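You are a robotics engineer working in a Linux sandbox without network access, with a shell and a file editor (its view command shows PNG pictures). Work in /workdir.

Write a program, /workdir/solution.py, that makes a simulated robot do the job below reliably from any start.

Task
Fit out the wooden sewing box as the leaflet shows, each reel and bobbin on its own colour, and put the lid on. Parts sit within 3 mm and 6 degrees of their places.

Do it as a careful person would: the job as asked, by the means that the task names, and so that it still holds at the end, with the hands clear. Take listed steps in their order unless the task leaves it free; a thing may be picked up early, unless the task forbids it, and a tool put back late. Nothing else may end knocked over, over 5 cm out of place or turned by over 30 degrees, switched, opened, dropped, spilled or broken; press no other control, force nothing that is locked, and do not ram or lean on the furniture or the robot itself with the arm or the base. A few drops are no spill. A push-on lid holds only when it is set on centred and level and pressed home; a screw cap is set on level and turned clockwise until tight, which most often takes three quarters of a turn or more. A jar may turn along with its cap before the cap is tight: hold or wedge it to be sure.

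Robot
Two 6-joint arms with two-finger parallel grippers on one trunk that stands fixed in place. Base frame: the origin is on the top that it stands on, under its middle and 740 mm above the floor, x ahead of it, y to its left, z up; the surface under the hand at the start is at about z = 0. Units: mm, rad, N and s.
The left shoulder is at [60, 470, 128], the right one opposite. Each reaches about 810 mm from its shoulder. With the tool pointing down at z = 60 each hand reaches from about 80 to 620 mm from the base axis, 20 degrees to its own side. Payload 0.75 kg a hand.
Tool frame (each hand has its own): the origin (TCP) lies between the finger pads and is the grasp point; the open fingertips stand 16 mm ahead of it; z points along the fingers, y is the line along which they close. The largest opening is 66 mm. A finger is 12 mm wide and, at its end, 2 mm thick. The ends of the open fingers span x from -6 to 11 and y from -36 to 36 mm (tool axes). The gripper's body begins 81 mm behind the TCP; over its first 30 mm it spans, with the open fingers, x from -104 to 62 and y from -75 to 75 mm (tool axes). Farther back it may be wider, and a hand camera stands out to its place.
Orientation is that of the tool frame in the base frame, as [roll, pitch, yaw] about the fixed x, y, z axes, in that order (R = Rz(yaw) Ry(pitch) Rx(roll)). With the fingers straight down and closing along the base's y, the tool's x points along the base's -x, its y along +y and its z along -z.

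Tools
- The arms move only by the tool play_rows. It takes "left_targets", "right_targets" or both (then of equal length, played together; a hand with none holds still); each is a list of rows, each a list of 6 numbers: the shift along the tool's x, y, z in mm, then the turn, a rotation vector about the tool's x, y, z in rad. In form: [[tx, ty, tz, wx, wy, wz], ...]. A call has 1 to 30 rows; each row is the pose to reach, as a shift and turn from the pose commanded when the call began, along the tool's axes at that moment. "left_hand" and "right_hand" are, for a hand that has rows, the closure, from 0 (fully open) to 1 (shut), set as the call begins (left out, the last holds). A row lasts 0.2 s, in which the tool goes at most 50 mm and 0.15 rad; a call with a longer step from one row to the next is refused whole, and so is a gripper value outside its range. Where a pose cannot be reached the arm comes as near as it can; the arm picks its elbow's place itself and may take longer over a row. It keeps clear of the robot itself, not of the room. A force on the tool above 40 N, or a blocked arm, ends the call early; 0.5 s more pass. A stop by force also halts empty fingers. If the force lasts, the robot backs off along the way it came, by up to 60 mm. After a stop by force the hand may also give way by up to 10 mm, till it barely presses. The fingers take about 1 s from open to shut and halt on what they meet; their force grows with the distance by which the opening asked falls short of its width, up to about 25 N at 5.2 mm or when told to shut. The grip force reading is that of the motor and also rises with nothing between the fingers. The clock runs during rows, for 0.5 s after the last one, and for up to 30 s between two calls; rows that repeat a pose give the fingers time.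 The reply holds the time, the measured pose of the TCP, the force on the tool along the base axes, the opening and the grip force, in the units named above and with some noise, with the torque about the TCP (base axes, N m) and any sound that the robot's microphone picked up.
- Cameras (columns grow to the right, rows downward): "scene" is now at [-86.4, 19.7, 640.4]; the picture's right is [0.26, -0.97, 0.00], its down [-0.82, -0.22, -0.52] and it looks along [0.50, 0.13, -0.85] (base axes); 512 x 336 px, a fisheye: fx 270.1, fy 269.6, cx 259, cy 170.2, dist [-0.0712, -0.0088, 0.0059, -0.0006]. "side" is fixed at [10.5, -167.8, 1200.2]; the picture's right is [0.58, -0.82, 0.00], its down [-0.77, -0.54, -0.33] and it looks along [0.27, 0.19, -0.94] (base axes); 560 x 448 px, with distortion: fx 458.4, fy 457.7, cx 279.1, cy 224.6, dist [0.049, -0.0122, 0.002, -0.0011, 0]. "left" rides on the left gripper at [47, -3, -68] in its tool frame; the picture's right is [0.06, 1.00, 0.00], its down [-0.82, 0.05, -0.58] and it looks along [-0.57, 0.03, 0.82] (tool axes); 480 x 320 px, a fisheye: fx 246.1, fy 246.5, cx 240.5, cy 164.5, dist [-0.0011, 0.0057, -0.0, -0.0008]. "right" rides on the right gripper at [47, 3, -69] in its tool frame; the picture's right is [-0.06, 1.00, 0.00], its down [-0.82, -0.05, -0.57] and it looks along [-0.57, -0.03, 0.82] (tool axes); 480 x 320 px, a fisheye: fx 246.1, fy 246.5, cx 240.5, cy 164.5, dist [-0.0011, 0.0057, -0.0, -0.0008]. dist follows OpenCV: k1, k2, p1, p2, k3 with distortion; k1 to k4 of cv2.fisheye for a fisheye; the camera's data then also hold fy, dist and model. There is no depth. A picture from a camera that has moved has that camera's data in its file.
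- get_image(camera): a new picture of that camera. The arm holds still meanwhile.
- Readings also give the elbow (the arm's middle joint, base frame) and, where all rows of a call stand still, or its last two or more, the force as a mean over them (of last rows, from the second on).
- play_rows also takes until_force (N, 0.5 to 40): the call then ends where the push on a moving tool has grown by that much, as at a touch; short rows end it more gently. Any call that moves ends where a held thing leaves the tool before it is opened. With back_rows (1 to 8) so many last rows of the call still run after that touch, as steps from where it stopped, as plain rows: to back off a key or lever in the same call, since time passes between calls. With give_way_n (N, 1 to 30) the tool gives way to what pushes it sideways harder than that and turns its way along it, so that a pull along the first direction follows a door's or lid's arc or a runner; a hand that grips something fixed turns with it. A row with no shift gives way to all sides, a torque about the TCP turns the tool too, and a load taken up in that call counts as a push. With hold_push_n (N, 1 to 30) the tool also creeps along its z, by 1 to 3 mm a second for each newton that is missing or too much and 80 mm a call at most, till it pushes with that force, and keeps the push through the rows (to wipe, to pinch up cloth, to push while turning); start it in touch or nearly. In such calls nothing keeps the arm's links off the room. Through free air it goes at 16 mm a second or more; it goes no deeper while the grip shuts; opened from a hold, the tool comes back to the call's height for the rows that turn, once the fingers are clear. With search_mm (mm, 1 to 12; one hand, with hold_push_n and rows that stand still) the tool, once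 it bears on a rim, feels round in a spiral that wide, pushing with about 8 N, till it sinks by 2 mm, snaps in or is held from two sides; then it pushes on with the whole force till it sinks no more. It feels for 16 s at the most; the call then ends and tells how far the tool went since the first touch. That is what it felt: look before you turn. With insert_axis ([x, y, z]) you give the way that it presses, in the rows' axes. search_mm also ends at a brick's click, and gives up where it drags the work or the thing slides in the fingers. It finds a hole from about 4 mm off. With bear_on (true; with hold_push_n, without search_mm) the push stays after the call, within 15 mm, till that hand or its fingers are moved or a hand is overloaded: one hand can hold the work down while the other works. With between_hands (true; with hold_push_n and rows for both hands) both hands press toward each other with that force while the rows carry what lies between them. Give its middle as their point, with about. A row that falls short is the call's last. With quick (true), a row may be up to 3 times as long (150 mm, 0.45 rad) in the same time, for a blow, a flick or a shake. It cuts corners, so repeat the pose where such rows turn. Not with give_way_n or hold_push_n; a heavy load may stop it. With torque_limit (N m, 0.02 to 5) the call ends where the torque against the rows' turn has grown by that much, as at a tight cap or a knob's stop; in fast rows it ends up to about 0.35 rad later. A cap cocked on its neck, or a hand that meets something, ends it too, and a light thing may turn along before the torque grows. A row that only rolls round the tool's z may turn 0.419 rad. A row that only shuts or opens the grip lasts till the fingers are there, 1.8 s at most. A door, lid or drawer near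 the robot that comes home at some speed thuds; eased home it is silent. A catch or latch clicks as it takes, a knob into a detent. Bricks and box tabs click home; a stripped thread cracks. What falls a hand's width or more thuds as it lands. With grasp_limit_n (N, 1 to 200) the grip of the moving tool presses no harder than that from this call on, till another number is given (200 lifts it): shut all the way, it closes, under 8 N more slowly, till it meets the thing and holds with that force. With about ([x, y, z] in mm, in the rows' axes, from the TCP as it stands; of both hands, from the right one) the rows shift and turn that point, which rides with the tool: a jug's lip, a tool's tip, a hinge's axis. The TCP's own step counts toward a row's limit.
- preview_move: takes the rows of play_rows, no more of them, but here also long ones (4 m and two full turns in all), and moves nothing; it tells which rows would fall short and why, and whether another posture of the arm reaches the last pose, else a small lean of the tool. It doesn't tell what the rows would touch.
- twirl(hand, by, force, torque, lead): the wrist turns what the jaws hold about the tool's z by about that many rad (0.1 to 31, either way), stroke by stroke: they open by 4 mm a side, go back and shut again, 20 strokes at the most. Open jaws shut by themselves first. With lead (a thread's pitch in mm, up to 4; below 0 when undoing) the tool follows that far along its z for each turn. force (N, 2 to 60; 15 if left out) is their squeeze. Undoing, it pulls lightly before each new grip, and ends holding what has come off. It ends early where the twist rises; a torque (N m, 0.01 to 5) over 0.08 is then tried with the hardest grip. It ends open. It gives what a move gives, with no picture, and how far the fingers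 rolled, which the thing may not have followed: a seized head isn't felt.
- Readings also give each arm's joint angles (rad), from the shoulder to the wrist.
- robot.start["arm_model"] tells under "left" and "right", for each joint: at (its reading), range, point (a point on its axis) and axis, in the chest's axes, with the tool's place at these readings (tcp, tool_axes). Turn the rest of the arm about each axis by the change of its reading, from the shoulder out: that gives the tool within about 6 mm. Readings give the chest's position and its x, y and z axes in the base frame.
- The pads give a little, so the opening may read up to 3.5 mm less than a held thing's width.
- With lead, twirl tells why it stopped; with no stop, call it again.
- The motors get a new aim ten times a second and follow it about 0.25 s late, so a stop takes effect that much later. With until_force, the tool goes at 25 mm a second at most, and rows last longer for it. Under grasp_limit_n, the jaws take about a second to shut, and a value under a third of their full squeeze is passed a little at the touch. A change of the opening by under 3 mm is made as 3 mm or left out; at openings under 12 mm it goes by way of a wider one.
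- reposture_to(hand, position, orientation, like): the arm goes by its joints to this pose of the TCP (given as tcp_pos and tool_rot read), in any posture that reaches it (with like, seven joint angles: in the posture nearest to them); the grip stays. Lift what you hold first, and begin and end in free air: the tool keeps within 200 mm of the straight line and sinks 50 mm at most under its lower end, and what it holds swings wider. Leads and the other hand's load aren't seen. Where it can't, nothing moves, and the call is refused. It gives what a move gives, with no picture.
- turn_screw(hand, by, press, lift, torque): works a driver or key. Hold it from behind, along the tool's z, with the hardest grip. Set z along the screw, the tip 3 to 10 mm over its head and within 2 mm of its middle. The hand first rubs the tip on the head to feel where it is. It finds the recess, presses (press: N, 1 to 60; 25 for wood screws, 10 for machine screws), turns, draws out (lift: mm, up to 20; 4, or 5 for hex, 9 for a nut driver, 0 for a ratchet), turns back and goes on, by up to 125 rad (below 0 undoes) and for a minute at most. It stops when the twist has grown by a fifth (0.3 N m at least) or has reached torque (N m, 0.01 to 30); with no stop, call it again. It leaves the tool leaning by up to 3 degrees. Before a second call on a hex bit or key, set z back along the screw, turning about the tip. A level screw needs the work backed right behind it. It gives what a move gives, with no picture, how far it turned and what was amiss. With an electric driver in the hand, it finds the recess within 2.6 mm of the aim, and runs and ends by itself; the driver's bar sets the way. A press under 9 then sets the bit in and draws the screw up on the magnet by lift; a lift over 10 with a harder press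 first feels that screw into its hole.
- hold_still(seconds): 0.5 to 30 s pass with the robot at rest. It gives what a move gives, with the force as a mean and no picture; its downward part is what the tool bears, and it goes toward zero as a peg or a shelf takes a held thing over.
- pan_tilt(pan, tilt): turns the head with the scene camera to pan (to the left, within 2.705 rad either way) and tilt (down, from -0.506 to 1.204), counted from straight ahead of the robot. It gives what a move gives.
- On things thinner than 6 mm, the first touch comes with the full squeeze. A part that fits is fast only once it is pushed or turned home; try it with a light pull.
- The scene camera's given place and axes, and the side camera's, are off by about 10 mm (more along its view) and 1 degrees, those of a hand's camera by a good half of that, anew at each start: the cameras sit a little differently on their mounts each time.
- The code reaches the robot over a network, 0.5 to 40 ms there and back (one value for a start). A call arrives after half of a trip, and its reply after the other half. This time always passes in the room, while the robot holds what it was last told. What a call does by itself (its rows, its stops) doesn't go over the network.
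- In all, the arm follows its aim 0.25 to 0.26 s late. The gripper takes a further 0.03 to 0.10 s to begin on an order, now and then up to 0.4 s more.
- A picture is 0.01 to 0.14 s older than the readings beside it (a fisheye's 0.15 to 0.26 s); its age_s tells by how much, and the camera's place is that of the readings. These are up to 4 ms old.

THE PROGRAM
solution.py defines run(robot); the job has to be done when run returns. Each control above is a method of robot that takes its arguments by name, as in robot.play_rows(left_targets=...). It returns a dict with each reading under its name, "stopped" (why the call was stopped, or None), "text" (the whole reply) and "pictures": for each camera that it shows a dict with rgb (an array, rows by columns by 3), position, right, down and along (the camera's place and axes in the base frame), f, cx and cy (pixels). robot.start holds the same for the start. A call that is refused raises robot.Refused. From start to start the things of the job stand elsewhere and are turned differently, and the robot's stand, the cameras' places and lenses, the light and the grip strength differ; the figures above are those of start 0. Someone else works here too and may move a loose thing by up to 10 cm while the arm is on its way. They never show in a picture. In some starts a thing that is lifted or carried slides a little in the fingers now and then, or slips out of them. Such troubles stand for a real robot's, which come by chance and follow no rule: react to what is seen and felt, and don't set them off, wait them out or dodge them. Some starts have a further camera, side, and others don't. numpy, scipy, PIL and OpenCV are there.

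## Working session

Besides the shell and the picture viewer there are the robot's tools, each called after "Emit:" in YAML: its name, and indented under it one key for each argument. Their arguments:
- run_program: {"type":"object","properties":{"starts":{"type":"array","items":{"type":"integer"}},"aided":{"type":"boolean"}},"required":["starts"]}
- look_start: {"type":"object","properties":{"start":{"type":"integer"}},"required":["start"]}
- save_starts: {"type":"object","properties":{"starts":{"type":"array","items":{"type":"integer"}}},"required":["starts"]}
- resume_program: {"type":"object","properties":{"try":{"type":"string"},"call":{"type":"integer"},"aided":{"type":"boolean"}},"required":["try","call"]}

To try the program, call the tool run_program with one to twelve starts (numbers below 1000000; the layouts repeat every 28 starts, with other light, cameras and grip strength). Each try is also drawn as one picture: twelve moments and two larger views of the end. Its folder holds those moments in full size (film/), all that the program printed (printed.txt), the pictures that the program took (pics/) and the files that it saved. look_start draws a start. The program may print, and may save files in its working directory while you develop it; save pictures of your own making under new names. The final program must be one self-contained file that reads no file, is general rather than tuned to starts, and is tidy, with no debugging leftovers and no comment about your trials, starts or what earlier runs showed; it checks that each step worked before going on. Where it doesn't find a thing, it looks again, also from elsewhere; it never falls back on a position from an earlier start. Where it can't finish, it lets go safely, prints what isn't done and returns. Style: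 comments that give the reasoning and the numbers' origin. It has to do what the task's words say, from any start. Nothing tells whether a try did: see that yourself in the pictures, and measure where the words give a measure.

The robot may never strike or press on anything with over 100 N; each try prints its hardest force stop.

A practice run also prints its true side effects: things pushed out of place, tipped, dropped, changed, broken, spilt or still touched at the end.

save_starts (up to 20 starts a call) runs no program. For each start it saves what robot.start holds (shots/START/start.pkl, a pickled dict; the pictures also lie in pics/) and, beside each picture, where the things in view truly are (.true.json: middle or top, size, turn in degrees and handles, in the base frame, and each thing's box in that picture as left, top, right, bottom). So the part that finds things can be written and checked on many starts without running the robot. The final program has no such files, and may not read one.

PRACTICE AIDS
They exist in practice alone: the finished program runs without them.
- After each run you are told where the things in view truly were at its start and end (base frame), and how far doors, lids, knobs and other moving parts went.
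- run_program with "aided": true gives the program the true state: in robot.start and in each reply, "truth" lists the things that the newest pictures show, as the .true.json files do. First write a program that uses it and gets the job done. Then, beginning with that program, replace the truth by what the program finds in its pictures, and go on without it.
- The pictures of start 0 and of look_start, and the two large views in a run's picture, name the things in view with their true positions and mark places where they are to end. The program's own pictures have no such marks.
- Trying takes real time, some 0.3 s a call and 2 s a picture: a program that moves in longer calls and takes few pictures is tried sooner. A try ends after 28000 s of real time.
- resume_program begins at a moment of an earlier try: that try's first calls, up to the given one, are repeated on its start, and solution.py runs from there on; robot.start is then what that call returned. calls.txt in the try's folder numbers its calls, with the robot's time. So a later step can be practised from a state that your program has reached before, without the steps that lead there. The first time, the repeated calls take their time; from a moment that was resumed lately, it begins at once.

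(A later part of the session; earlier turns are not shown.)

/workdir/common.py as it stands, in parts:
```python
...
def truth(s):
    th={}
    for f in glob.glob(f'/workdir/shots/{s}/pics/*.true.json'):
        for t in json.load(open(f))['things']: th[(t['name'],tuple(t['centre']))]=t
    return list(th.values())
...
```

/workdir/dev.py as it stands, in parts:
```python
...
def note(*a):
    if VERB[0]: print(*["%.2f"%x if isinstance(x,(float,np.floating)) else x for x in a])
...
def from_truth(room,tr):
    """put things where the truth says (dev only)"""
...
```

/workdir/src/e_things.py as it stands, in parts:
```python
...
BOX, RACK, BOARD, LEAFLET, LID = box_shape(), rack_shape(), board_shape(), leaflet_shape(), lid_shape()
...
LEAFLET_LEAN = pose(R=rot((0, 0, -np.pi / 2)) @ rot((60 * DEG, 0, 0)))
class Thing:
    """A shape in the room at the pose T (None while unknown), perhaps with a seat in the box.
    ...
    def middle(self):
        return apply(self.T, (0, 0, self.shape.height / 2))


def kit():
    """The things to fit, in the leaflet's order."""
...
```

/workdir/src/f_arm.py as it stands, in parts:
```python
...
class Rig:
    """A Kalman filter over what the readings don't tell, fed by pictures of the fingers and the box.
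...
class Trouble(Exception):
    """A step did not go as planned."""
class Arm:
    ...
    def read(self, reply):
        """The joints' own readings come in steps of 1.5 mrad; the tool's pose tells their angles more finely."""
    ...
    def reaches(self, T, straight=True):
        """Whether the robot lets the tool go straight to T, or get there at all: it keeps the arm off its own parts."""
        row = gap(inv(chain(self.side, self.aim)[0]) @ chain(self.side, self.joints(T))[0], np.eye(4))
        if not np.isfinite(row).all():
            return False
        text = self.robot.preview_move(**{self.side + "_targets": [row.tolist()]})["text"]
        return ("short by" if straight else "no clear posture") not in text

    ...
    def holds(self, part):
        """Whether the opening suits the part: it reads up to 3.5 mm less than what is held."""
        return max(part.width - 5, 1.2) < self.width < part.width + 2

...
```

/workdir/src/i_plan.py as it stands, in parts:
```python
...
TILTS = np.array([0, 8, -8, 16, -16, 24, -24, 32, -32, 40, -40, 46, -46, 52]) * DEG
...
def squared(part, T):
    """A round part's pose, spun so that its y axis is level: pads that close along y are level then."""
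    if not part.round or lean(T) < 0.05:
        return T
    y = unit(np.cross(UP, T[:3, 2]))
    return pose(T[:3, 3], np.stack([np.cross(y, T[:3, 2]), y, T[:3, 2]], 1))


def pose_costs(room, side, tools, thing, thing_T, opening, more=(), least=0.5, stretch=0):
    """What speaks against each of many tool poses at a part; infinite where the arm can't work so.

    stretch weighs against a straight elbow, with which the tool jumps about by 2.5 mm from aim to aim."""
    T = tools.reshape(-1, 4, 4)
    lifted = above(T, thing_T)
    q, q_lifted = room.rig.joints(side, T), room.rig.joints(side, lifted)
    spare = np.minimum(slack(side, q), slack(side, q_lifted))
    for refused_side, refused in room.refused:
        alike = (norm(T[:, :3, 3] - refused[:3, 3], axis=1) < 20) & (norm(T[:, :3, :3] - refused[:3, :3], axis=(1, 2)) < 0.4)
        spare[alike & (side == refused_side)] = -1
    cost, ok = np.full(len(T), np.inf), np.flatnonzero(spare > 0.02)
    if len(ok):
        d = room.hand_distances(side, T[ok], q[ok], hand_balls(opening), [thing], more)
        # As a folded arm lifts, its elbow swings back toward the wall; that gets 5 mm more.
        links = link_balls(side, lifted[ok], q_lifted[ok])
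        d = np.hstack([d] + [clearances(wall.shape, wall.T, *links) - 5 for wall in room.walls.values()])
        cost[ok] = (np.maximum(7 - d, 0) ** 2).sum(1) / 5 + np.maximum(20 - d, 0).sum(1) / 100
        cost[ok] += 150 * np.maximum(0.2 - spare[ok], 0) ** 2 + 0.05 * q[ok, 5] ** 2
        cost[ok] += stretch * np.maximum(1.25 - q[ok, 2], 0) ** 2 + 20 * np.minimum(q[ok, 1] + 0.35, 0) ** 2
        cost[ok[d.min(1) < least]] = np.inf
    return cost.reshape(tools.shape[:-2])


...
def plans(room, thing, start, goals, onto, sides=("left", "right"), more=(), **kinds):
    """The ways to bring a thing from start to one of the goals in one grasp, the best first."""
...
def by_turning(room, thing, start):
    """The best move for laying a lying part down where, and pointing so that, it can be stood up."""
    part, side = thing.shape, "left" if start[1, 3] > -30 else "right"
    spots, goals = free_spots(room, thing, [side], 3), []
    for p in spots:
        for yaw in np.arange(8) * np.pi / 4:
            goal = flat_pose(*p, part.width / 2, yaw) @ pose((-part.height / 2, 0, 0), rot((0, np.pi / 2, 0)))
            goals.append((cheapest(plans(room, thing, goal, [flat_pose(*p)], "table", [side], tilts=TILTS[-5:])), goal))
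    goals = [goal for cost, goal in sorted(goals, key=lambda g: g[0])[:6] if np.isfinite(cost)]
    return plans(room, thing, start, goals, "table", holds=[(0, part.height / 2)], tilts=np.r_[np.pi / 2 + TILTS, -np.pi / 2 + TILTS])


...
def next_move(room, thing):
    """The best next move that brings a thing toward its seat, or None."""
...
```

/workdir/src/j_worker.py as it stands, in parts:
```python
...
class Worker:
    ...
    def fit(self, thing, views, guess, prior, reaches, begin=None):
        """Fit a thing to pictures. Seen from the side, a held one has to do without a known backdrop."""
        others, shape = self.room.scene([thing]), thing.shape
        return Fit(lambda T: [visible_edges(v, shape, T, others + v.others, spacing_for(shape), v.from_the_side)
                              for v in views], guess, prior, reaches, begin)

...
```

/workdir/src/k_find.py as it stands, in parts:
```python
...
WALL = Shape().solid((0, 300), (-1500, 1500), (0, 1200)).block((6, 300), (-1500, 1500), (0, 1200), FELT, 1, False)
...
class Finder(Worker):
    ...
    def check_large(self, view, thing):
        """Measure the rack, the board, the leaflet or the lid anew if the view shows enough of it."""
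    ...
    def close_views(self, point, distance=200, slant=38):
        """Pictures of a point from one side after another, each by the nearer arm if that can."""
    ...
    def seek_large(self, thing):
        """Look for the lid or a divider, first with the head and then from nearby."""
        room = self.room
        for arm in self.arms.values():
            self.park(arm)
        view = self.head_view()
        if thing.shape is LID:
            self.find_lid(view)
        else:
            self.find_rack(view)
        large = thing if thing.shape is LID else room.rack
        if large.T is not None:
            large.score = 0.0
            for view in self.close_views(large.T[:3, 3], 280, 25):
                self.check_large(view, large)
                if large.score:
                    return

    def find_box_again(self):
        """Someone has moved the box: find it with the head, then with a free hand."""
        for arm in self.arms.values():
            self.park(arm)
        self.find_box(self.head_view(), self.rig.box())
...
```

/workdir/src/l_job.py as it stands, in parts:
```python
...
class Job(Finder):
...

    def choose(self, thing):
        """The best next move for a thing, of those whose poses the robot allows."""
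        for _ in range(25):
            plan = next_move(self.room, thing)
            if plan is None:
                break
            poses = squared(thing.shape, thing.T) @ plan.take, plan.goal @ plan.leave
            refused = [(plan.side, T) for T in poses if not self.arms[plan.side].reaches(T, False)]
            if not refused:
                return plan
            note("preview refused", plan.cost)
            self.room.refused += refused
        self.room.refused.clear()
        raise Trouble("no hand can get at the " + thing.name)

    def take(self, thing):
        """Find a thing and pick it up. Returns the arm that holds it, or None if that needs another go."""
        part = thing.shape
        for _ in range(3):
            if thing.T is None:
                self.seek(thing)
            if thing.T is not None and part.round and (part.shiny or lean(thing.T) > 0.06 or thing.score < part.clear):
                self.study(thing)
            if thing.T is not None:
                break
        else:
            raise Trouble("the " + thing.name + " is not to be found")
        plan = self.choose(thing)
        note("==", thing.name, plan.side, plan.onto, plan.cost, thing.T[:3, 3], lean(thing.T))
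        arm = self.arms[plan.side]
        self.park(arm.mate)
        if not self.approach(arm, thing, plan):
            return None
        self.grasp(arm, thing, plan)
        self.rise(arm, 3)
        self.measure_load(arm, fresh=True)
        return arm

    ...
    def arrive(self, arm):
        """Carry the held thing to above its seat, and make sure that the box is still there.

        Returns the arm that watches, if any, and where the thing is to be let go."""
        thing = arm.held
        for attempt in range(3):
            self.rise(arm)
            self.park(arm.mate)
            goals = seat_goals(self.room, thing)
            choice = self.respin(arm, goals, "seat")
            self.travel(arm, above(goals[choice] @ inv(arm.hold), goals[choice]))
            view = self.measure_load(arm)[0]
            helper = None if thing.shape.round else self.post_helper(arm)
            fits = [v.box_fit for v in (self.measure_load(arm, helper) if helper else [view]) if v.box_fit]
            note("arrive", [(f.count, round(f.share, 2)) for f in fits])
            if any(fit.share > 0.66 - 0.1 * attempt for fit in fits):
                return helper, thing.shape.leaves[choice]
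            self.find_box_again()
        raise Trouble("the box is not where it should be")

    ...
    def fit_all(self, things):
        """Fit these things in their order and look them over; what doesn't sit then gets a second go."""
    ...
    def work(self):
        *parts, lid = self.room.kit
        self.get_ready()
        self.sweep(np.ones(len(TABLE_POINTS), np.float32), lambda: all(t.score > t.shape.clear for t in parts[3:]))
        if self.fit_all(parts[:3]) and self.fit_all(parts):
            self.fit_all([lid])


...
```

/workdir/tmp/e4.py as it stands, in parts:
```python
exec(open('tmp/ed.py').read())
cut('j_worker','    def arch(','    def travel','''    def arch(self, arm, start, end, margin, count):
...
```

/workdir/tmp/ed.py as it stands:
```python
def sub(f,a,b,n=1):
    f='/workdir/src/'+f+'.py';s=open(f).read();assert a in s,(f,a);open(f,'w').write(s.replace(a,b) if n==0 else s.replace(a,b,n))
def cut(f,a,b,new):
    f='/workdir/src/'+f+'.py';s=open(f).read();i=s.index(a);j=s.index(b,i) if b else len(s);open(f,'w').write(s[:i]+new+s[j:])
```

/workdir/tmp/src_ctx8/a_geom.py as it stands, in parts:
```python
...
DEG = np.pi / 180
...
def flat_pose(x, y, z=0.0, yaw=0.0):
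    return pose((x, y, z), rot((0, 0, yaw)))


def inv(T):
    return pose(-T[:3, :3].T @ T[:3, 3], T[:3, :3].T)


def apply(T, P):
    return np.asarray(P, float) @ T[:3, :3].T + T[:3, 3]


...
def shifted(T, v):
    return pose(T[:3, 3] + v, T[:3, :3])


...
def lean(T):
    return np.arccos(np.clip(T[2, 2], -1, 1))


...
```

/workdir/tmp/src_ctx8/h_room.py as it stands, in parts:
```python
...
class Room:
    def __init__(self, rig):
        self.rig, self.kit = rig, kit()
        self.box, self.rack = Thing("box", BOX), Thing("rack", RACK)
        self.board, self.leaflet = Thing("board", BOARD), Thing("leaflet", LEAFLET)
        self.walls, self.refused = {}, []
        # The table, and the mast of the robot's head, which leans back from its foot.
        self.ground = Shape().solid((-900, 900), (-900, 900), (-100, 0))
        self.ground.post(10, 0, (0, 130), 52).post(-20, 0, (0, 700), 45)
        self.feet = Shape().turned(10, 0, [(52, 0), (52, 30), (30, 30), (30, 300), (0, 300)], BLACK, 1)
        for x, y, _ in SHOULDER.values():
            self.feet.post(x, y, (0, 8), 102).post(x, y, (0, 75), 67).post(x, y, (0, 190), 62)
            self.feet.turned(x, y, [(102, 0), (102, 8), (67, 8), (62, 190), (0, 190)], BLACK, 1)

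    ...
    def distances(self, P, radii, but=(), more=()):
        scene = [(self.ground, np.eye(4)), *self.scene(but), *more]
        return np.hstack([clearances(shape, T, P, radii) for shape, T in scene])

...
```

```bash
cd /workdir; cat src/f_arm.py src/g_box.py; cat tmp/pl1.py tmp/pl2.py dev.py
```

```text
# ----------------------------------------------------------------------------------------------
# Calibration: where the hands truly are
# ----------------------------------------------------------------------------------------------
class Rig:
    """A Kalman filter over what the readings don't tell, fed by pictures of the fingers and the box.

    For each arm: six joint offsets, the error of the camera's mount, a shift of the base; then the
    box's x, y and heading. The first spreads are those that the task gives for these errors."""
    FIRST = {"left": 0, "right": 15}

    def __init__(self):
        arm = [0.015] * 3 + [0.035] * 3 + [4.0] * 3 + [0.008] * 3 + [1.5] * 3
        self.x, self.P = np.zeros(33), np.diag(np.square(arm + arm + [1.0, 1.0, 1.0]))

    def share_of(self, side, x=None):
        return (self.x if x is None else x)[self.FIRST[side]:][:15]

    def tool(self, side, q, x=None):
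        x = self.share_of(side, x)
        return shifted(chain(side, q + x[:6])[0], x[12:])

    def joints(self, side, T):
        """The readings at which the tool is truly at T (one pose or many)."""
        x, T = self.share_of(side), T.copy()
        T[..., :3, 3] -= x[12:]
        return joints_for(side, T) - x[:6]

    def mount(self, side, x=None):
        x = self.share_of(side, x)
        return CAMERA[side] @ pose(x[6:9], rot(x[9:12]))

    def camera(self, side, q, x=None):
        return self.tool(side, q, x) @ self.mount(side, x)

    def box(self, x=None):
        x = self.x if x is None else x
        return flat_pose(x[30], x[31], 0, x[32])

    def put_box(self, T, spread):
        self.x[30:], self.P[30:], self.P[:, 30:] = (*T[:2, 3], heading(T)), 0, 0
        self.loosen_box(spread)

    def loosen_box(self, spread):
        """The box may have slid by this many mm, at its middle or at its ends."""
        self.P[30:, 30:] += np.diag(np.square([spread, spread, spread / 140]))

    def slope(self, misfit, x):
        base = misfit(x)
        return base, np.stack([(misfit(x + d) - base) / 1e-5 for d in np.eye(33) * 1e-5], 1)

    def surprise(self, misfit, noise):
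        r, J = self.slope(misfit, self.x)
        return r @ np.linalg.solve(J @ self.P @ J.T + noise, r)

    def learn(self, misfit, noise):
        """Take in that misfit(x) is zero within the covariance noise."""
        x = self.x
        for _ in range(2):
            r, J = self.slope(misfit, x)
            gain = self.P @ J.T @ np.linalg.inv(J @ self.P @ J.T + noise)
            x = self.x - gain @ (r + J @ (self.x - x))
        keep = np.eye(33) - gain @ J
        self.x, self.P = x, keep @ self.P @ keep.T + gain @ noise @ gain.T


# ----------------------------------------------------------------------------------------------
# One arm
# ----------------------------------------------------------------------------------------------
FULL_OPENING = 66.0
# A finger's corners in the tool's axes, y counted outward from its pad: the blade, then the knuckle.
BLADE = np.array([(8.5, 0, 16.5), (-1.7, 0, 16.5), (8.5, 2, 16.5), (-1.7, 2, 16.5),
                  (-26, 6.8, -50), (19, 5.5, -36), (19, 25.5, -36), (-24, 28, -45)])
KNUCKLE = np.array([(x, y, z) for x, z in ((17, -31), (23, -38), (25, -48), (19, -70), (-26, -70), (-26, -50))
                    for y in (6, 30)])


class Trouble(Exception):
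    """A step did not go as planned."""


class Arm:
    def __init__(self, robot, rig, side):
        self.robot, self.rig, self.side = robot, rig, side
        self.tweak, self.mate, self.plan = np.eye(4), None, None
        # What the hand holds, and that thing's pose in the tool's axes: now, and as first measured.
        self.held, self.hold, self.first_hold = None, np.eye(4), np.eye(4)
        self.read(robot.start)
        self.aim = self.q.copy()
        self.way, self.rested, self.synced = np.zeros(6), 3, False

    def read(self, reply):
        """The joints' own readings come in steps of 1.5 mrad; the tool's pose tells their angles more finely."""
        side = self.side
        coarse = np.array(reply[side + "_joint angles"])[JOINTS] * SENSE[side]
        R = Rotation.from_euler("xyz", reply[side + "_tool_rot"]).as_matrix()
        fine = joints_for(side, pose(reply[side + "_tcp_pos"], R))
        self.q = fine if norm(fine - coarse) < 0.03 else coarse
        self.width, self.force = reply[side + "_grip_width"], np.array(reply[side + "_force"])

    @property
    def tool(self):
        return self.tweak @ self.rig.tool(self.side, self.q)

    def joints(self, T):
        return self.rig.joints(self.side, inv(self.tweak) @ T)

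    def lag(self, q, way):
        """How far the joints stay off their aim after moving forward (way 1) or back (way -1)."""
        # In mrad, from the readings. The shoulder's sag and friction grow as the elbow swings out.
        out = ELBOW_OUT * np.cos(q[1]) + UPPER_ARM * np.sin(q[1])
        middle = np.array([0.5, 14 + 0.05 * out, 6.5, 0, 0.5, 0.5])
        half = np.array([2.4, 15.5 + 0.019 * out, 7.3, 2.6, 4.2, 2.6])
        return (middle - half * way) / 1000

    def sync(self):
        """Give the arm an aim outright: rows count from the last aim, which a stop leaves unknown.

        If the robot refuses, where the arm stands is taken for its aim till after the next move."""
        self.aim = self.q - self.lag(self.q, 0)
        T = chain(self.side, self.aim)[0]
        try:
            self.read(self.robot.reposture_to(
                hand=self.side, position=T[:3, 3].tolist(),
                orientation=Rotation.from_matrix(T[:3, :3]).as_euler("xyz").tolist(),
                like=np.insert(self.aim * SENSE[self.side], 2, 0).tolist()))
            self.synced = True
        except self.robot.Refused:
            self.synced = False

    def play(self, aims, **options):
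        """Aim the joints at each of these angles in turn, a row each."""
        # Twenty rows of 0.14 rad keep a call's turn under the half turn that a rotation vector can tell.
        for i in range(0, len(aims), 20):
            part, back = aims[i:i + 20], inv(chain(self.side, self.aim)[0])
            rows = [gap(back @ chain(self.side, q)[0], np.eye(4)).tolist() for q in part]
            try:
                reply = self.robot.play_rows(**{self.side + "_targets": rows}, **options)
            except self.robot.Refused as refusal:
                raise Trouble(str(refusal))
            self.read(reply)
            self.mate.read(reply)
            # A picture is up to 0.26 s old and the arm 0.25 s late: three still rows make up for that.
            same = [np.array_equal(q, part[-1]) for q in [self.aim, *part]]
            self.aim, self.rested = part[-1], sum(same) - 1 + (self.rested if all(same) else 0)
            if reply["stopped"] or "out of reach" in reply["text"]:
                self.sync()
                self.mate.sync()
                raise Trouble(reply["stopped"] or "the arm was held back")
        if not self.synced:
            self.sync()

    def follow(self, path, speed, rest=0, bias=0.0, **options):
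        """Go through closely spaced joint angles, at most speed mm a row, leading each joint by its lag."""
        path = np.array(path)
        if not np.isfinite(path).all():
            raise Trouble("the pose is out of reach")
        poses = [chain(self.side, q)[0] for q in path]
        steps = np.array([gap(b, a) for a, b in zip(poses, poses[1:])])
        cost = np.r_[0, np.cumsum(np.maximum(norm(steps[:, :3], axis=1) / speed, norm(steps[:, 3:], axis=1) / 0.12))]
        at = np.linspace(0, cost[-1], int(cost[-1]) + 2)
        path = np.stack([np.interp(at, cost, path[:, j]) for j in range(6)], 1)
        aims = [self.aim]
        for before, q in zip(path, path[1:]):
            moves = np.abs(q - before) > 3e-4
            self.way = np.where(moves, np.sign(q - before), self.way)
            aim = q - self.lag(q, self.way) - bias
            d = gap(chain(self.side, aim)[0], chain(self.side, aims[-1])[0])
            n = int(max(norm(d[:3]) / 46, norm(d[3:]) / 0.14)) + 1
            aims += list(np.linspace(aims[-1], aim, n + 1)[1:])
        self.play(aims[1:] + aims[-1:] * rest, **options)

    def line(self, T, speed=30, rest=0, **options):
        """Go straight to T. What the joints now lag by more than expected, they are taken to keep."""
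        here = self.tool
        d = gap(T, here)
        n = int(max(norm(d[:3]) / 10, norm(d[3:]) / 0.05)) + 2
        path = self.joints(np.array([step(here, d * k) for k in np.linspace(0, 1, n)]))
        bias = np.clip(self.q - self.aim - self.lag(self.q, self.way), -0.004, 0.004)
        self.follow(path, speed, rest, bias / 2, **options)

    def come_down(self, T):
        """Go to T by way of 7 mm above it: that takes up the joints' friction as creeping down will need it."""
        self.line(raised(T, 7), 20)
        self.line(T, 8, 3)

    def creep(self, frame, goal, stride=1.0, sway=0.0):
        """Lower a frame that rides with the tool onto goal, steering by the readings after each stride.

        With sway it circles that many mm off its line, to find an opening that it bears on.
        Returns False if it is held up by 6 mm, which comes to a push of some 10 N."""
        top = (self.tool @ frame)[2, 3] - goal[2, 3]
        wanted, count = raised(goal, top), int(max(top, 0) / stride) + 1
        for k in range(1, count + 1):
            here, before = self.tool @ frame, wanted
            miss = gap(before, here)
            if miss[2] < -6:
                return False
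            wanted = shifted(goal, (sway * np.cos(0.9 * k), sway * np.sin(0.9 * k), top * (1 - k / count)))
            # Each new aim comes with a random error of 0.4 mm, so only part of a miss is made up for.
            d = self.joints(wanted @ inv(frame)) - self.joints(before @ inv(frame)) + np.linalg.solve(
                jacobian(self.side, self.q, here[:3, 3]), miss * (0.4, 0.4, 0.2, 0.2, 0.2, 0.4))
            if not np.isfinite(d).all():
                raise Trouble("the pose is out of reach")
            # A joint that turns back has to take up its friction first; those that bear weight keep going one way.
            way = np.where(np.abs(d) > 3e-4, np.sign(d), self.way)
            d += (0.45, 0, 0, 0.45, 0, 0.45) * (self.lag(self.q, self.way) - self.lag(self.q, way))
            self.way = way
            self.play([self.aim + np.clip(d, -0.04, 0.04)])
        return True

    def reaches(self, T, straight=True):
        """Whether the robot lets the tool go straight to T, or get there at all: it keeps the arm off its own parts."""
        row = gap(inv(chain(self.side, self.aim)[0]) @ chain(self.side, self.joints(T))[0], np.eye(4))
        if not np.isfinite(row).all():
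            return False
        text = self.robot.preview_move(**{self.side + "_targets": [row.tolist()]})["text"]
        return ("short by" if straight else "no clear posture") not in text

    def opened(self, width):
        """The argument that sets the fingers' opening in a move."""
        return {self.side + "_hand": float(np.clip(1 - width / FULL_OPENING, 0, 1))}

    def grip(self, width):
        self.play([self.aim], **self.opened(width))

    def holds(self, part):
        """Whether the opening suits the part: it reads up to 3.5 mm less than what is held."""
        return max(part.width - 5, 1.2) < self.width < part.width + 2

    def fingers(self, points):
        """Points given for one finger, on both, in the tool's axes."""
        return [(points + (0, self.width / 2, 0)) * (1, k, 1) for k in (-1, 1)]

    def look(self):
        """A picture from the hand's camera, with the fingers masked out."""
        if self.rested < 3:
            self.play([self.aim] * (3 - self.rested))
        view = View(self.robot.get_image(camera=self.side)["pictures"][self.side])
        view.q = joints_for(self.side, view.T @ inv(CAMERA[self.side]))
        view.side, view.T = self.side, self.tweak @ self.rig.camera(self.side, view.q)
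        hidden = np.zeros((view.h, view.w), np.uint8)
        for corners in self.fingers(BLADE) + self.fingers(KNUCKLE):
            P = (corners[:, None, None] + np.linspace(0, 1, 5)[:, None] * (corners - corners[:, None])[:, :, None])
            uv = view.pixels(apply(inv(self.rig.mount(self.side)), P.reshape(-1, 3)))
            cv2.fillConvexPoly(hidden, cv2.convexHull(np.round(uv).astype(np.int32)), 1)
        view.lens, view.free = view.free, view.free & (cv2.dilate(hidden, np.ones((3, 3))) == 0)
        return view

    def learn_mount(self, view):
        """Find the camera's place on the hand from the two long edges of each finger's outline."""
        P, D, change = [], [], []
        for a, b, inward in (((-1.9, 0.05, 16), (-12.85, 3.1, -14), -1), ((8.4, 2.1, 16), (14.3, 15.5, -14), 1)):
            ends = self.fingers(np.array([a, b], float))
            for k, (a, b) in zip((-1, 1), ends):
                P.append(a + np.outer(np.linspace(0.05, 0.9, 25), b - a))
                D.append(np.tile(unit(b - a), (25, 1)))
                change.append(np.tile(k * inward * (tone(TABLE) - tone(BLACK)), (25, 1)))
        own = copy.copy(view)
        own.T, own.free = self.rig.mount(self.side), view.lens
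        edges = Edges(own, np.vstack(P), np.vstack(D), np.vstack(change))
        begins = [edges.slid(pose(own.T[:3, 2] * depth), 27) for depth in (-8, 0, 8)]
        fit = max((Fit(lambda T: [edges], np.eye(4), information(5, 0.008), (10, 6, 4, 2), T) for T in begins),
                  key=lambda f: f.share)
        if fit.share > 0.8:
            seen = inv(own.T) @ fit.T
            self.rig.learn(lambda x: gap(self.rig.mount(self.side, x) @ seen, np.eye(4)),
                           np.linalg.inv(fit.info + information(50, 0.1)) + np.linalg.inv(information(0.3, 0.001)))
        return fit


def see_box(rig, arm, view, others=(), slide=0):
    """Fit the box to a hand camera's picture and calibrate by it. Returns the fit, or None if it isn't there."""
    view.T, guess = rig.camera(arm.side, view.q), rig.box()
    seen = inv(view.T) @ guess

    def misfit(x):
        return gap(rig.camera(arm.side, view.q, x) @ seen, rig.box(x))

    # What the calibration can't explain: 0.3 mm and 1 mrad at the camera.
    lever = np.eye(6)
    lever[:3, 3:] = -skew(guess[:3, 3] - view.T[:3, 3])
    play = lever @ np.linalg.inv(information(0.3, 0.001)) @ lever.T
    J = rig.slope(misfit, rig.x)[1]
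    prior = np.linalg.inv(J @ rig.P @ J.T + play + np.linalg.inv(information((3, 3, 0.1), (1e-4, 1e-4, 0.02))))
    fit = Fit(lambda T: [visible_edges(view, BOX, T, others)], guess, prior, (4, 2))
    if slide or fit.count > 150 and fit.share < 0.62:
        # In a posture that the calibration hasn't met, the box may show some 15 px off.
        edges, turns = visible_edges(view, BOX, guess, others, 5), np.arange(-5, 6) * 0.015 if slide else (-0.015, 0, 0.015)
        if len(edges) > 50:
            fit = max(fit, Fit(lambda T: [visible_edges(view, BOX, T, others)], guess, prior, (10, 6, 3, 2),
                               edges.slid(guess, slide or 16, turns)), key=lambda f: f.share)
    if fit.count < 150 or fit.share < 0.55:
        return None
    seen, noise = inv(view.T) @ fit.T, np.linalg.inv(fit.info + information(50, 0.2)) + play
    rig.loosen_box(0.1)
    fit.surprise = rig.surprise(misfit, noise)
    if fit.surprise > 25:
        rig.loosen_box(10)
    rig.learn(misfit, noise)
    view.box_seen = seen
    anchor(rig, arm, view)
    return fit


def anchor(rig, arm, view):
    """Near the box, the picture tells better where the hand is than the calibration does."""
    if view.box_seen is not None:
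        view.T = rig.box() @ inv(view.box_seen)
        arm.tweak = view.T @ inv(rig.camera(arm.side, view.q))


from dev import *
import sys
for s in map(int,sys.argv[1:]):
    rig=Rig();room=Room(rig);from_truth(room,truth(s));room.kit[-1].T=flat_pose(350,-400,0,1)
    room.leaflet.T=flat_pose(545,50)@LEAFLET_LEAN
    w=room.walls[1]=Thing('wall',WALL);w.T=flat_pose(0,0,0,np.pi/2)@flat_pose(585 if room.board.T[1,3]<330 else 638,0)
    out=[];t0=time.time()
    for th in room.kit:
        o=''
        for k in range(3):
            p=next_move(room,th)
            if p is None: o+='NONE';break
            o+='%s%.0f/%d'%(p.side[0],p.cost,round(np.arctan2(-p.leave[2,0],-p.leave[2,2])/-DEG))
            if p.onto=='seat': break
            o+='>'+p.onto[0]+'>';th.T=p.goal
            if p.onto=='hand': break
        if '>' in o or 'N' in o or p.cost>(20 if th.shape.width>40 else 9): out.append(th.name+':'+o)
        th.seated=True
    print(s,' '.join(out),round(time.time()-t0),flush=True)
from dev import *
for s,name,wall in ((5,'blue reel',585),(5,'blue reel',592),(6,'tape measure',592)):
    rig=Rig();room=Room(rig);from_truth(room,truth(s));room.kit[-1].T=flat_pose(350,-400,0,1)
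    room.leaflet.T=flat_pose(545,50)@LEAFLET_LEAN
    w=room.walls[1]=Thing('wall',WALL);w.T=flat_pose(0,0,0,np.pi/2)@flat_pose(wall,0)
    for th in room.kit:
        if th.name==name: break
        th.seated=True
    part=th.shape;st=squared(part,th.T)
    print(s,name,th.middle,'axis',th.T[:3,2],'board',apply(inv(room.board.T),th.middle),[(t.name,t.middle.round()) for t in room.kit if not t.seated and norm(t.middle-th.middle)<120])
    for z in (.25,.5,.75):
      tl=np.arange(-180,180,8)*DEG;G,base=grasps(part,[(0,part.height*z)],tl,part.width<25)
      side='left';T=(st@G).reshape(-1,4,4);q=rig.joints(side,T);ok=np.flatnonzero(slack(side,q)>.02)
      D=room.hand_distances(side,T[ok],q[ok],hand_balls(opening_to_take(part)),[th]);d=D.min(1);c=pose_costs(room,side,st@G,th,st,opening_to_take(part)).ravel()
      print('  ',z,len(ok),'clear',(d>.5).sum(),'finite',np.isfinite(c).sum())
      for i in ok[np.argsort(-d)[:3]].tolist()+np.argsort(c)[:2].tolist():
          l=above(T[i],st);ql=rig.joints(side,l)
          print('      z',T[i,:3,2],'y',T[i,:3,1],'q',q[i],'c %.0f'%c[i],'d %.1f'%d[list(ok).index(i)] if i in ok else '','wall lifted %.0f'%clearances(WALL,w.T,*link_balls(side,l[None],ql[None])).min(),'slack %.2f'%slack(side,ql))
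import glob,sys,time
VERB=[0]
def note(*a):
    if VERB[0]: print(*["%.2f"%x if isinstance(x,(float,np.floating)) else x for x in a])
sys.path.insert(0,'/workdir')
for _f in sorted(glob.glob('/workdir/src/[a-y]_*.py')): exec(compile(open(_f).read(),_f,'exec'))
import pickle,json
from common import start,truth,save,tile,big
np.set_printoptions(suppress=True,linewidth=170,precision=2)
def render(view,scene,sub=1):
    r,c=np.mgrid[:view.h*sub,:view.w*sub];uv=(np.stack([c,r],-1).reshape(-1,2)+.5)/sub-.5
    out=[cast(scene,view.T[:3,3],view.rays(u)@view.T[:3,:3].T)[1] for u in np.array_split(uv,10*sub*sub)]
    return np.clip(np.vstack(out),0,255).reshape(view.h*sub,view.w*sub,3).astype(np.uint8)
def dots(im,uv,s,col=(0,255,255),r=1):
    for u in uv: cv2.circle(im,tuple(np.round(((u+.5)*s-.5)*8).astype(int).tolist()),r*8,col,-1,cv2.LINE_AA,3)
    return im
def overlay(view,scene,s=2,im=None,gain=1.2,spacing=2.5,others=[]):
    im=big(np.clip(view.rgb*gain,0,255).astype(np.uint8),s) if im is None else im
    for i,(sh,T) in enumerate(scene):
        e=visible_edges(view,sh,T,scene[:i]+scene[i+1:]+others,spacing);dots(im,view.project(apply(T,e.P)),s)
    return im
class Fake:
    def __init__(s,st): s.start=st;s.pics=st.get('pictures')
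    def get_image(s,camera): return dict(pictures=s.pics)
def from_truth(room,tr):
    """put things where the truth says (dev only)"""
    seen=set();shorts=[]
    by={t.name:t for t in room.kit}
    for t in tr:
        n=t['name'];c=np.array(t['centre'],float);yaw=t['yaw']*DEG
        if 'box' in n: room.rig.put_box(flat_pose(c[0],c[1],0,yaw),5);continue
        if n=='long divider':
            T=flat_pose(c[0],c[1],8,yaw);by[n].T=T;room.rack.T=T@flat_pose(0,32,-8)
            for th,y in zip(room.kit[1:3],(32,64)): th.T=T@flat_pose(0,y)
            continue
        if n=='short divider': continue
        th=by[n.replace(' cotton','').replace(' plastic','').replace('round ','').replace('silver ','')]
        R=rot((0,0,yaw+np.pi/2))@rot((0,t.get('tilt',0)*DEG,0));th.T=pose(c-R[:,2]*th.shape.height/2,R)
    a,b=by['red bobbin'].T[:3,3],by['blue bobbin'].T[:3,3];d=b-a;m=(a+b)/2
    room.board.T=flat_pose(m[0],m[1],0,np.arctan2(d[1],d[0])-np.pi/2)@flat_pose(-8,0)
```

```bash
cd /workdir; time ./py tmp/pl2.py; nproc
```

```text
5 blue reel [166. 380.  14.] axis [1.   0.09 0.  ] board [-130.   75.   14.] [('blue reel', array([166., 380.,  14.])), ('red reel', array([257., 378.,  30.])), ('needle case', array([216., 330.,  33.]))]
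   0.25 450 clear 3 finite 1
      z [-0.24 -0.02 -0.97] y [-0.09  1.    0.  ] q [-0.53 -0.32  2.69 -0.17  0.98 -0.5 ] c inf d 5.6 wall lifted -17 slack 0.44
      z [-0.37 -0.03 -0.93] y [-0.09  1.    0.  ] q [-0.45 -0.2   2.63 -0.22  1.06 -0.39] c 9 d 5.3 wall lifted 6 slack 0.49
      z [-0.37 -0.03 -0.93] y [ 0.09 -1.    0.  ] q [-0.46 -0.22  2.64 -0.22  1.07  2.74] c inf d 3.1 wall lifted 1 slack 0.30
      z [-0.37 -0.03 -0.93] y [-0.09  1.    0.  ] q [-0.45 -0.2   2.63 -0.22  1.06 -0.39] c 9 d 5.3 wall lifted 6 slack 0.49
      z [ 0.98 -0.15  0.14] y [ 0.04 -0.5  -0.87] q [-2.66  1.02  2.7   0.67  1.24  0.71] c inf  wall lifted 30 slack -1.34
   0.5 463 clear 2 finite 1
      z [-0.24 -0.02 -0.97] y [-0.09  1.    0.  ] q [-0.49 -0.28  2.66 -0.16  0.97 -0.47] c inf d 5.2 wall lifted -8 slack 0.47
      z [-0.37 -0.03 -0.93] y [ 0.09 -1.    0.  ] q [-0.43 -0.19  2.61 -0.21  1.07  2.76] c 17 d 0.7 wall lifted 8 slack 0.28
      z [-0.37 -0.03 -0.93] y [-0.09  1.    0.  ] q [-0.42 -0.17  2.6  -0.21  1.06 -0.37] c inf d 0.2 wall lifted 12 slack 0.51
      z [-0.37 -0.03 -0.93] y [ 0.09 -1.    0.  ] q [-0.43 -0.19  2.61 -0.21  1.07  2.76] c 17 d 0.7 wall lifted 8 slack 0.28
      z [ 0.98 -0.15  0.14] y [ 0.04 -0.5  -0.87] q [-2.63  1.05  2.72  0.72  1.22  0.66] c inf  wall lifted 30 slack -1.31
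   0.75 462 clear 2 finite 0
      z [-0.24 -0.02 -0.97] y [ 0.09 -1.    0.  ] q [-0.48 -0.27  2.65 -0.16  0.98  2.68] c inf d 3.5 wall lifted -5 slack 0.34
      z [-0.1  -0.01 -0.99] y [-0.09  1.    0.  ] q [-0.55 -0.36  2.7  -0.08  0.89 -0.58] c inf d 2.1 wall lifted -24 slack 0.44
      z [ 0.06 -0.25 -0.97] y [-0.08  0.96 -0.26] q [-0.32 -0.57  2.86 -0.34  0.75 -0.18] c inf d 0.5 wall lifted -11 slack 0.30
      z [1.   0.09 0.  ] y [-0.09  1.    0.  ] q [-2.27  0.8   2.74  0.82  1.29  2.85] c inf  wall lifted 30 slack -0.95
      z [1.   0.09 0.  ] y [-0.08  0.96  0.26] q [-2.27  0.8   2.74  0.82  1.29  3.12] c inf  wall lifted 30 slack -0.95
5 blue reel [166. 380.  14.] axis [1.   0.09 0.  ] board [-130.   75.   14.] [('blue reel', array([166., 380.,  14.])), ('red reel', array([257., 378.,  30.])), ('needle case', array([216., 330.,  33.]))]
   0.25 450 clear 3 finite 2
      z [-0.24 -0.02 -0.97] y [-0.09  1.    0.  ] q [-0.53 -0.32  2.69 -0.17  0.98 -0.5 ] c inf d 5.6 wall lifted -10 slack 0.44
      z [-0.37 -0.03 -0.93] y [-0.09  1.    0.  ] q [-0.45 -0.2   2.63 -0.22  1.06 -0.39] c 1 d 5.3 wall lifted 13 slack 0.49
      z [-0.37 -0.03 -0.93] y [ 0.09 -1.    0.  ] q [-0.46 -0.22  2.64 -0.22  1.07  2.74] c 10 d 3.1 wall lifted 8 slack 0.30
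      z [-0.37 -0.03 -0.93] y [-0.09  1.    0.  ] q [-0.45 -0.2   2.63 -0.22  1.06 -0.39] c 1 d 5.3 wall lifted 13 slack 0.49
      z [-0.37 -0.03 -0.93] y [ 0.09 -1.    0.  ] q [-0.46 -0.22  2.64 -0.22  1.07  2.74] c 10 d 3.1 wall lifted 8 slack 0.30
   0.5 463 clear 4 finite 1
      z [-0.24 -0.02 -0.97] y [-0.09  1.    0.  ] q [-0.49 -0.28  2.66 -0.16  0.97 -0.47] c inf d 5.2 wall lifted -1 slack 0.47
      z [-0.1  -0.01 -0.99] y [-0.09  1.    0.  ] q [-0.59 -0.39  2.72 -0.08  0.89 -0.62] c inf d 0.9 wall lifted -27 slack 0.42
      z [-0.37 -0.03 -0.93] y [ 0.09 -1.    0.  ] q [-0.43 -0.19  2.61 -0.21  1.07  2.76] c 14 d 0.7 wall lifted 15 slack 0.28
      z [-0.37 -0.03 -0.93] y [ 0.09 -1.    0.  ] q [-0.43 -0.19  2.61 -0.21  1.07  2.76] c 14 d 0.7 wall lifted 15 slack 0.28
      z [ 0.98 -0.15  0.14] y [ 0.04 -0.5  -0.87] q [-2.63  1.05  2.72  0.72  1.22  0.66] c inf  wall lifted 30 slack -1.31
   0.75 462 clear 3 finite 0
      z [-0.24 -0.02 -0.97] y [ 0.09 -1.    0.  ] q [-0.48 -0.27  2.65 -0.16  0.98  2.68] c inf d 3.5 wall lifted 2 slack 0.34
      z [-0.1  -0.01 -0.99] y [-0.09  1.    0.  ] q [-0.55 -0.36  2.7  -0.08  0.89 -0.58] c inf d 2.1 wall lifted -17 slack 0.44
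      z [ 0.01  0.26 -0.97] y [ 0.08 -0.96 -0.26] q [-0.91 -0.28  2.66  0.21  0.97  2.01] c inf d 0.5 wall lifted -36 slack 0.41
      z [1.   0.09 0.  ] y [-0.09  1.    0.  ] q [-2.27  0.8   2.74  0.82  1.29  2.85] c inf  wall lifted 30 slack -0.95
      z [1.   0.09 0.  ] y [-0.08  0.96  0.26] q [-2.27  0.8   2.74  0.82  1.29  3.12] c inf  wall lifted 30 slack -0.95
6 tape measure [198. 526.  11.] axis [0. 0. 1.] board [-79.03 214.5   11.  ] [('tape measure', array([198., 526.,  11.])), ('needle case', array([201., 421.,  33.]))]
   0.25 366 clear 0 finite 0
      z [-0.04  0.05 -1.  ] y [0.79 0.62 0.  ] q [ 0.28 -0.37  2.75  0.09  0.8   1.12] c inf d -2.1 wall lifted 30 slack 0.43
      z [-0.03  0.06 -1.  ] y [0.92 0.39 0.  ] q [ 0.27 -0.39  2.76  0.1   0.79  1.37] c inf d -2.1 wall lifted 30 slack 0.42
      z [-0.01  0.07 -1.  ] y [0.99 0.14 0.  ] q [ 0.27 -0.41  2.77  0.1   0.78  1.63] c inf d -2.1 wall lifted 30 slack 0.41
      z [-0.  0.  1.] y [0.6 0.8 0. ] q [ 0.4   1.61  2.06  0.    2.62 -1.05] c inf  wall lifted -53 slack -0.45
      z [-0.  0.  1.] y [0.37 0.93 0.  ] q [ 0.4   1.61  2.06  0.    2.62 -0.78] c inf  wall lifted -52 slack -0.44
   0.5 372 clear 26 finite 26
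      z [-0.08  0.19 -0.98] y [0.92 0.39 0.  ] q [ 0.09 -0.37  2.74  0.26  0.86  1.07] c 7 d 2.7 wall lifted 30 slack 0.43
      z [-0.13  0.16 -0.98] y [0.79 0.62 0.  ] q [ 0.12 -0.33  2.7   0.23  0.89  0.87] c 4 d 2.7 wall lifted 30 slack 0.46
      z [-0.13  0.31 -0.94] y [0.92 0.39 0.  ] q [-0.07 -0.29  2.72  0.39  0.92  0.82] c 5 d 2.3 wall lifted 30 slack 0.44
      z [-0.13  0.16 -0.98] y [0.79 0.62 0.  ] q [ 0.12 -0.33  2.7   0.23  0.89  0.87] c 4 d 2.7 wall lifted 30 slack 0.46
      z [-0.21  0.27 -0.94] y [0.79 0.62 0.  ] q [-0.01 -0.23  2.67  0.33  0.96  0.67] c 5 d 2.3 wall lifted 30 slack 0.48
   0.75 377 clear 28 finite 28
      z [-0.13  0.16 -0.98] y [0.79 0.62 0.  ] q [ 0.12 -0.35  2.7   0.23  0.92  0.88] c 0 d 7.9 wall lifted 30 slack 0.48
      z [-0.21  0.27 -0.94] y [0.79 0.62 0.  ] q [-0.01 -0.26  2.66  0.33  0.99  0.68] c 0 d 7.6 wall lifted 30 slack 0.50
      z [-0.27  0.21 -0.94] y [0.6 0.8 0. ] q [ 0.06 -0.21  2.61  0.26  1.02  0.53] c 0 d 7.6 wall lifted 30 slack 0.53
      z [-0.37  0.28 -0.88] y [0.6 0.8 0. ] q [-0.02 -0.1   2.56  0.31  1.11  0.42] c 0 d 7.4 wall lifted 30 slack 0.57
      z [-0.29  0.37 -0.88] y [0.79 0.62 0.  ] q [-0.12 -0.15  2.62  0.39  1.07  0.53] c 0 d 7.4 wall lifted 30 slack 0.52
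2
real	0m2.470s
user	0m2.291s
sys	0m0.176s
```

```bash
cd /workdir; cat > tmp/e1.py <<'EOF'
exec(open('tmp/ed.py').read())
sub('i_plan',"""    return plans(room, thing, start, goals, "table", holds=[(0, part.height / 2)], tilts=np.r_[np.pi / 2 + TILTS, -np.pi / 2 + TILTS])
""","""    holds = [(0, part.height * k) for k in (0.5, 0.3, 0.7)[:3 if part.height > 30 else 1]]
    tilts = np.add.outer((-90, 90), np.arange(-48, 49, 4)).ravel() * DEG
    return plans(room, thing, start, goals, "table", holds=holds, tilts=tilts)
""")
sub('i_plan',"cost[ok[d.min(1) < least]] = np.inf","cost[ok[d.min(1) < least - room.daring]] = np.inf")
sub('h_room',"""        self.walls, self.refused = {}, []
""","""        # daring: by how many mm a plan may cut into the spare room that the hand's figure holds.
        self.walls, self.refused, self.daring = {}, [], 0
""")
cut('l_job',"    def choose(self, thing):","    def take(self, thing):",'''    def choose(self, thing):
        """The best next move for a thing, of those whose poses the robot allows; a tight one if there is no other."""
        room = self.room
        for room.daring in (0, 3):
            for _ in range(25):
                plan = next_move(room, thing)
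                if plan is None:
                    break
                poses = squared(thing.shape, thing.T) @ plan.take, plan.goal @ plan.leave
                refused = [(plan.side, T) for T in poses if not self.arms[plan.side].reaches(T, False)]
                if not refused:
                    return plan
                note("preview refused", plan.cost)
                room.refused += refused
        room.refused.clear()
        thing.score = 0.0
        raise Trouble("no hand can get at the " + thing.name)

''')
sub('k_find',"""        large = thing if thing.shape is LID else room.rack
        if large.T is not None:
            large.score = 0.0
            for view in self.close_views(large.T[:3, 3], 280, 25):
                self.check_large(view, large)
                if large.score:
                    return
""","""        large = thing if thing.shape is LID else room.rack
        large.score = 0.0
        self.examine(large)

    def examine(self, large):
        \"\"\"Measure a large thing from nearby, if only the head has seen it so far.\"\"\"
        if large.T is not None and not large.score:
            for view in itertools.islice(self.close_views(large.T[:3, 3], 280, 25), 3):
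                self.check_large(view, large)
                if large.score:
                    return
""")
sub('l_job',"""        if self.fit_all(parts[:3]) and""","""        for large in (self.room.board, lid, self.room.rack):
            self.examine(large)
        if self.fit_all(parts[:3]) and""")
sub('l_job',"if any(fit.share > 0.66 - 0.1 * attempt for fit in fits):","if any(fit.share > (0.66 if thing.shape is not LID else 0.58) - 0.1 * attempt for fit in fits):")
EOF
python tmp/e1.py; ./build; ./py tmp/pl1.py 5 6 10; cat > tmp/pl3.py <<'EOF'
from dev import *
import sys
rng=np.random.default_rng(int(sys.argv[1]));n=bad=bold=0
for s in list(range(28))[int(sys.argv[1])::2]:
    rig=Rig();room=Room(rig);from_truth(room,truth(s));room.kit[-1].T=flat_pose(350,-400,0,1)
    room.leaflet.T=flat_pose(545,50)@LEAFLET_LEAN
    w=room.walls[1]=Thing('wall',WALL);w.T=flat_pose(0,0,0,np.pi/2)@flat_pose(588 if room.board.T[1,3]<330 else 640,0)
    for th in room.kit[:-1]:
        loc=apply(inv(room.board.T),th.middle)
        if th.shape.round and (abs(loc[0])>104 or abs(loc[1])>123):
            T0=th.T;k=0
            for _ in range(30):
                a=rng.uniform(0,6.28);th.T=shifted(T0,rng.uniform(40,100)*np.array([np.cos(a),np.sin(a),0]))
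                d=room.distances(th.middle[None,None]*(1,1,0)+(0,0,6),np.array([max(th.shape.width,th.shape.height*(lean(th.T)>1))/2]),[th],[(room.feet,np.eye(4))])[0,1:].min()
                if d<5: continue
                n+=1;k+=1;room.daring=0
                if next_move(room,th) is None:
                    room.daring=3;p=next_move(room,th);bold+=1;bad+=p is None
                    print(s,th.name,th.middle.round(),'lean %.1f'%lean(th.T),'free %.0f'%d,'NONE' if p is None else 'daring',flush=True)
                if k==2: break
        th.seated=True
print(n,bold,bad)
EOF
(./py tmp/pl3.py 0 > tmp/pl3_0.txt 2>&1 &  ./py tmp/pl3.py 1 > tmp/pl3_1.txt 2>&1; wait); cat tmp/pl3_?.txt
```

```text
5 blue reel:l7/-66>t>l10/-52>t>r0/0 10
6 green reel:l7/-24>t>r0/0 tape measure:l21/-32>t>r14/-16 pincushion:l20/16>t>l13/-16 14
10 yellow reel:l9/0>t>r3/-16 green reel:l15/-52>t>r3/-24 tape measure:l20/0>t>l14/-16 needle case:l16/-52>t>l0/0 14
26 tape measure [640. 206.  11.] lean 0.0 free 15 NONE
26 pincushion [-56. 269.  18.] lean 0.0 free 30 NONE
176 2 2
192 0 0
```

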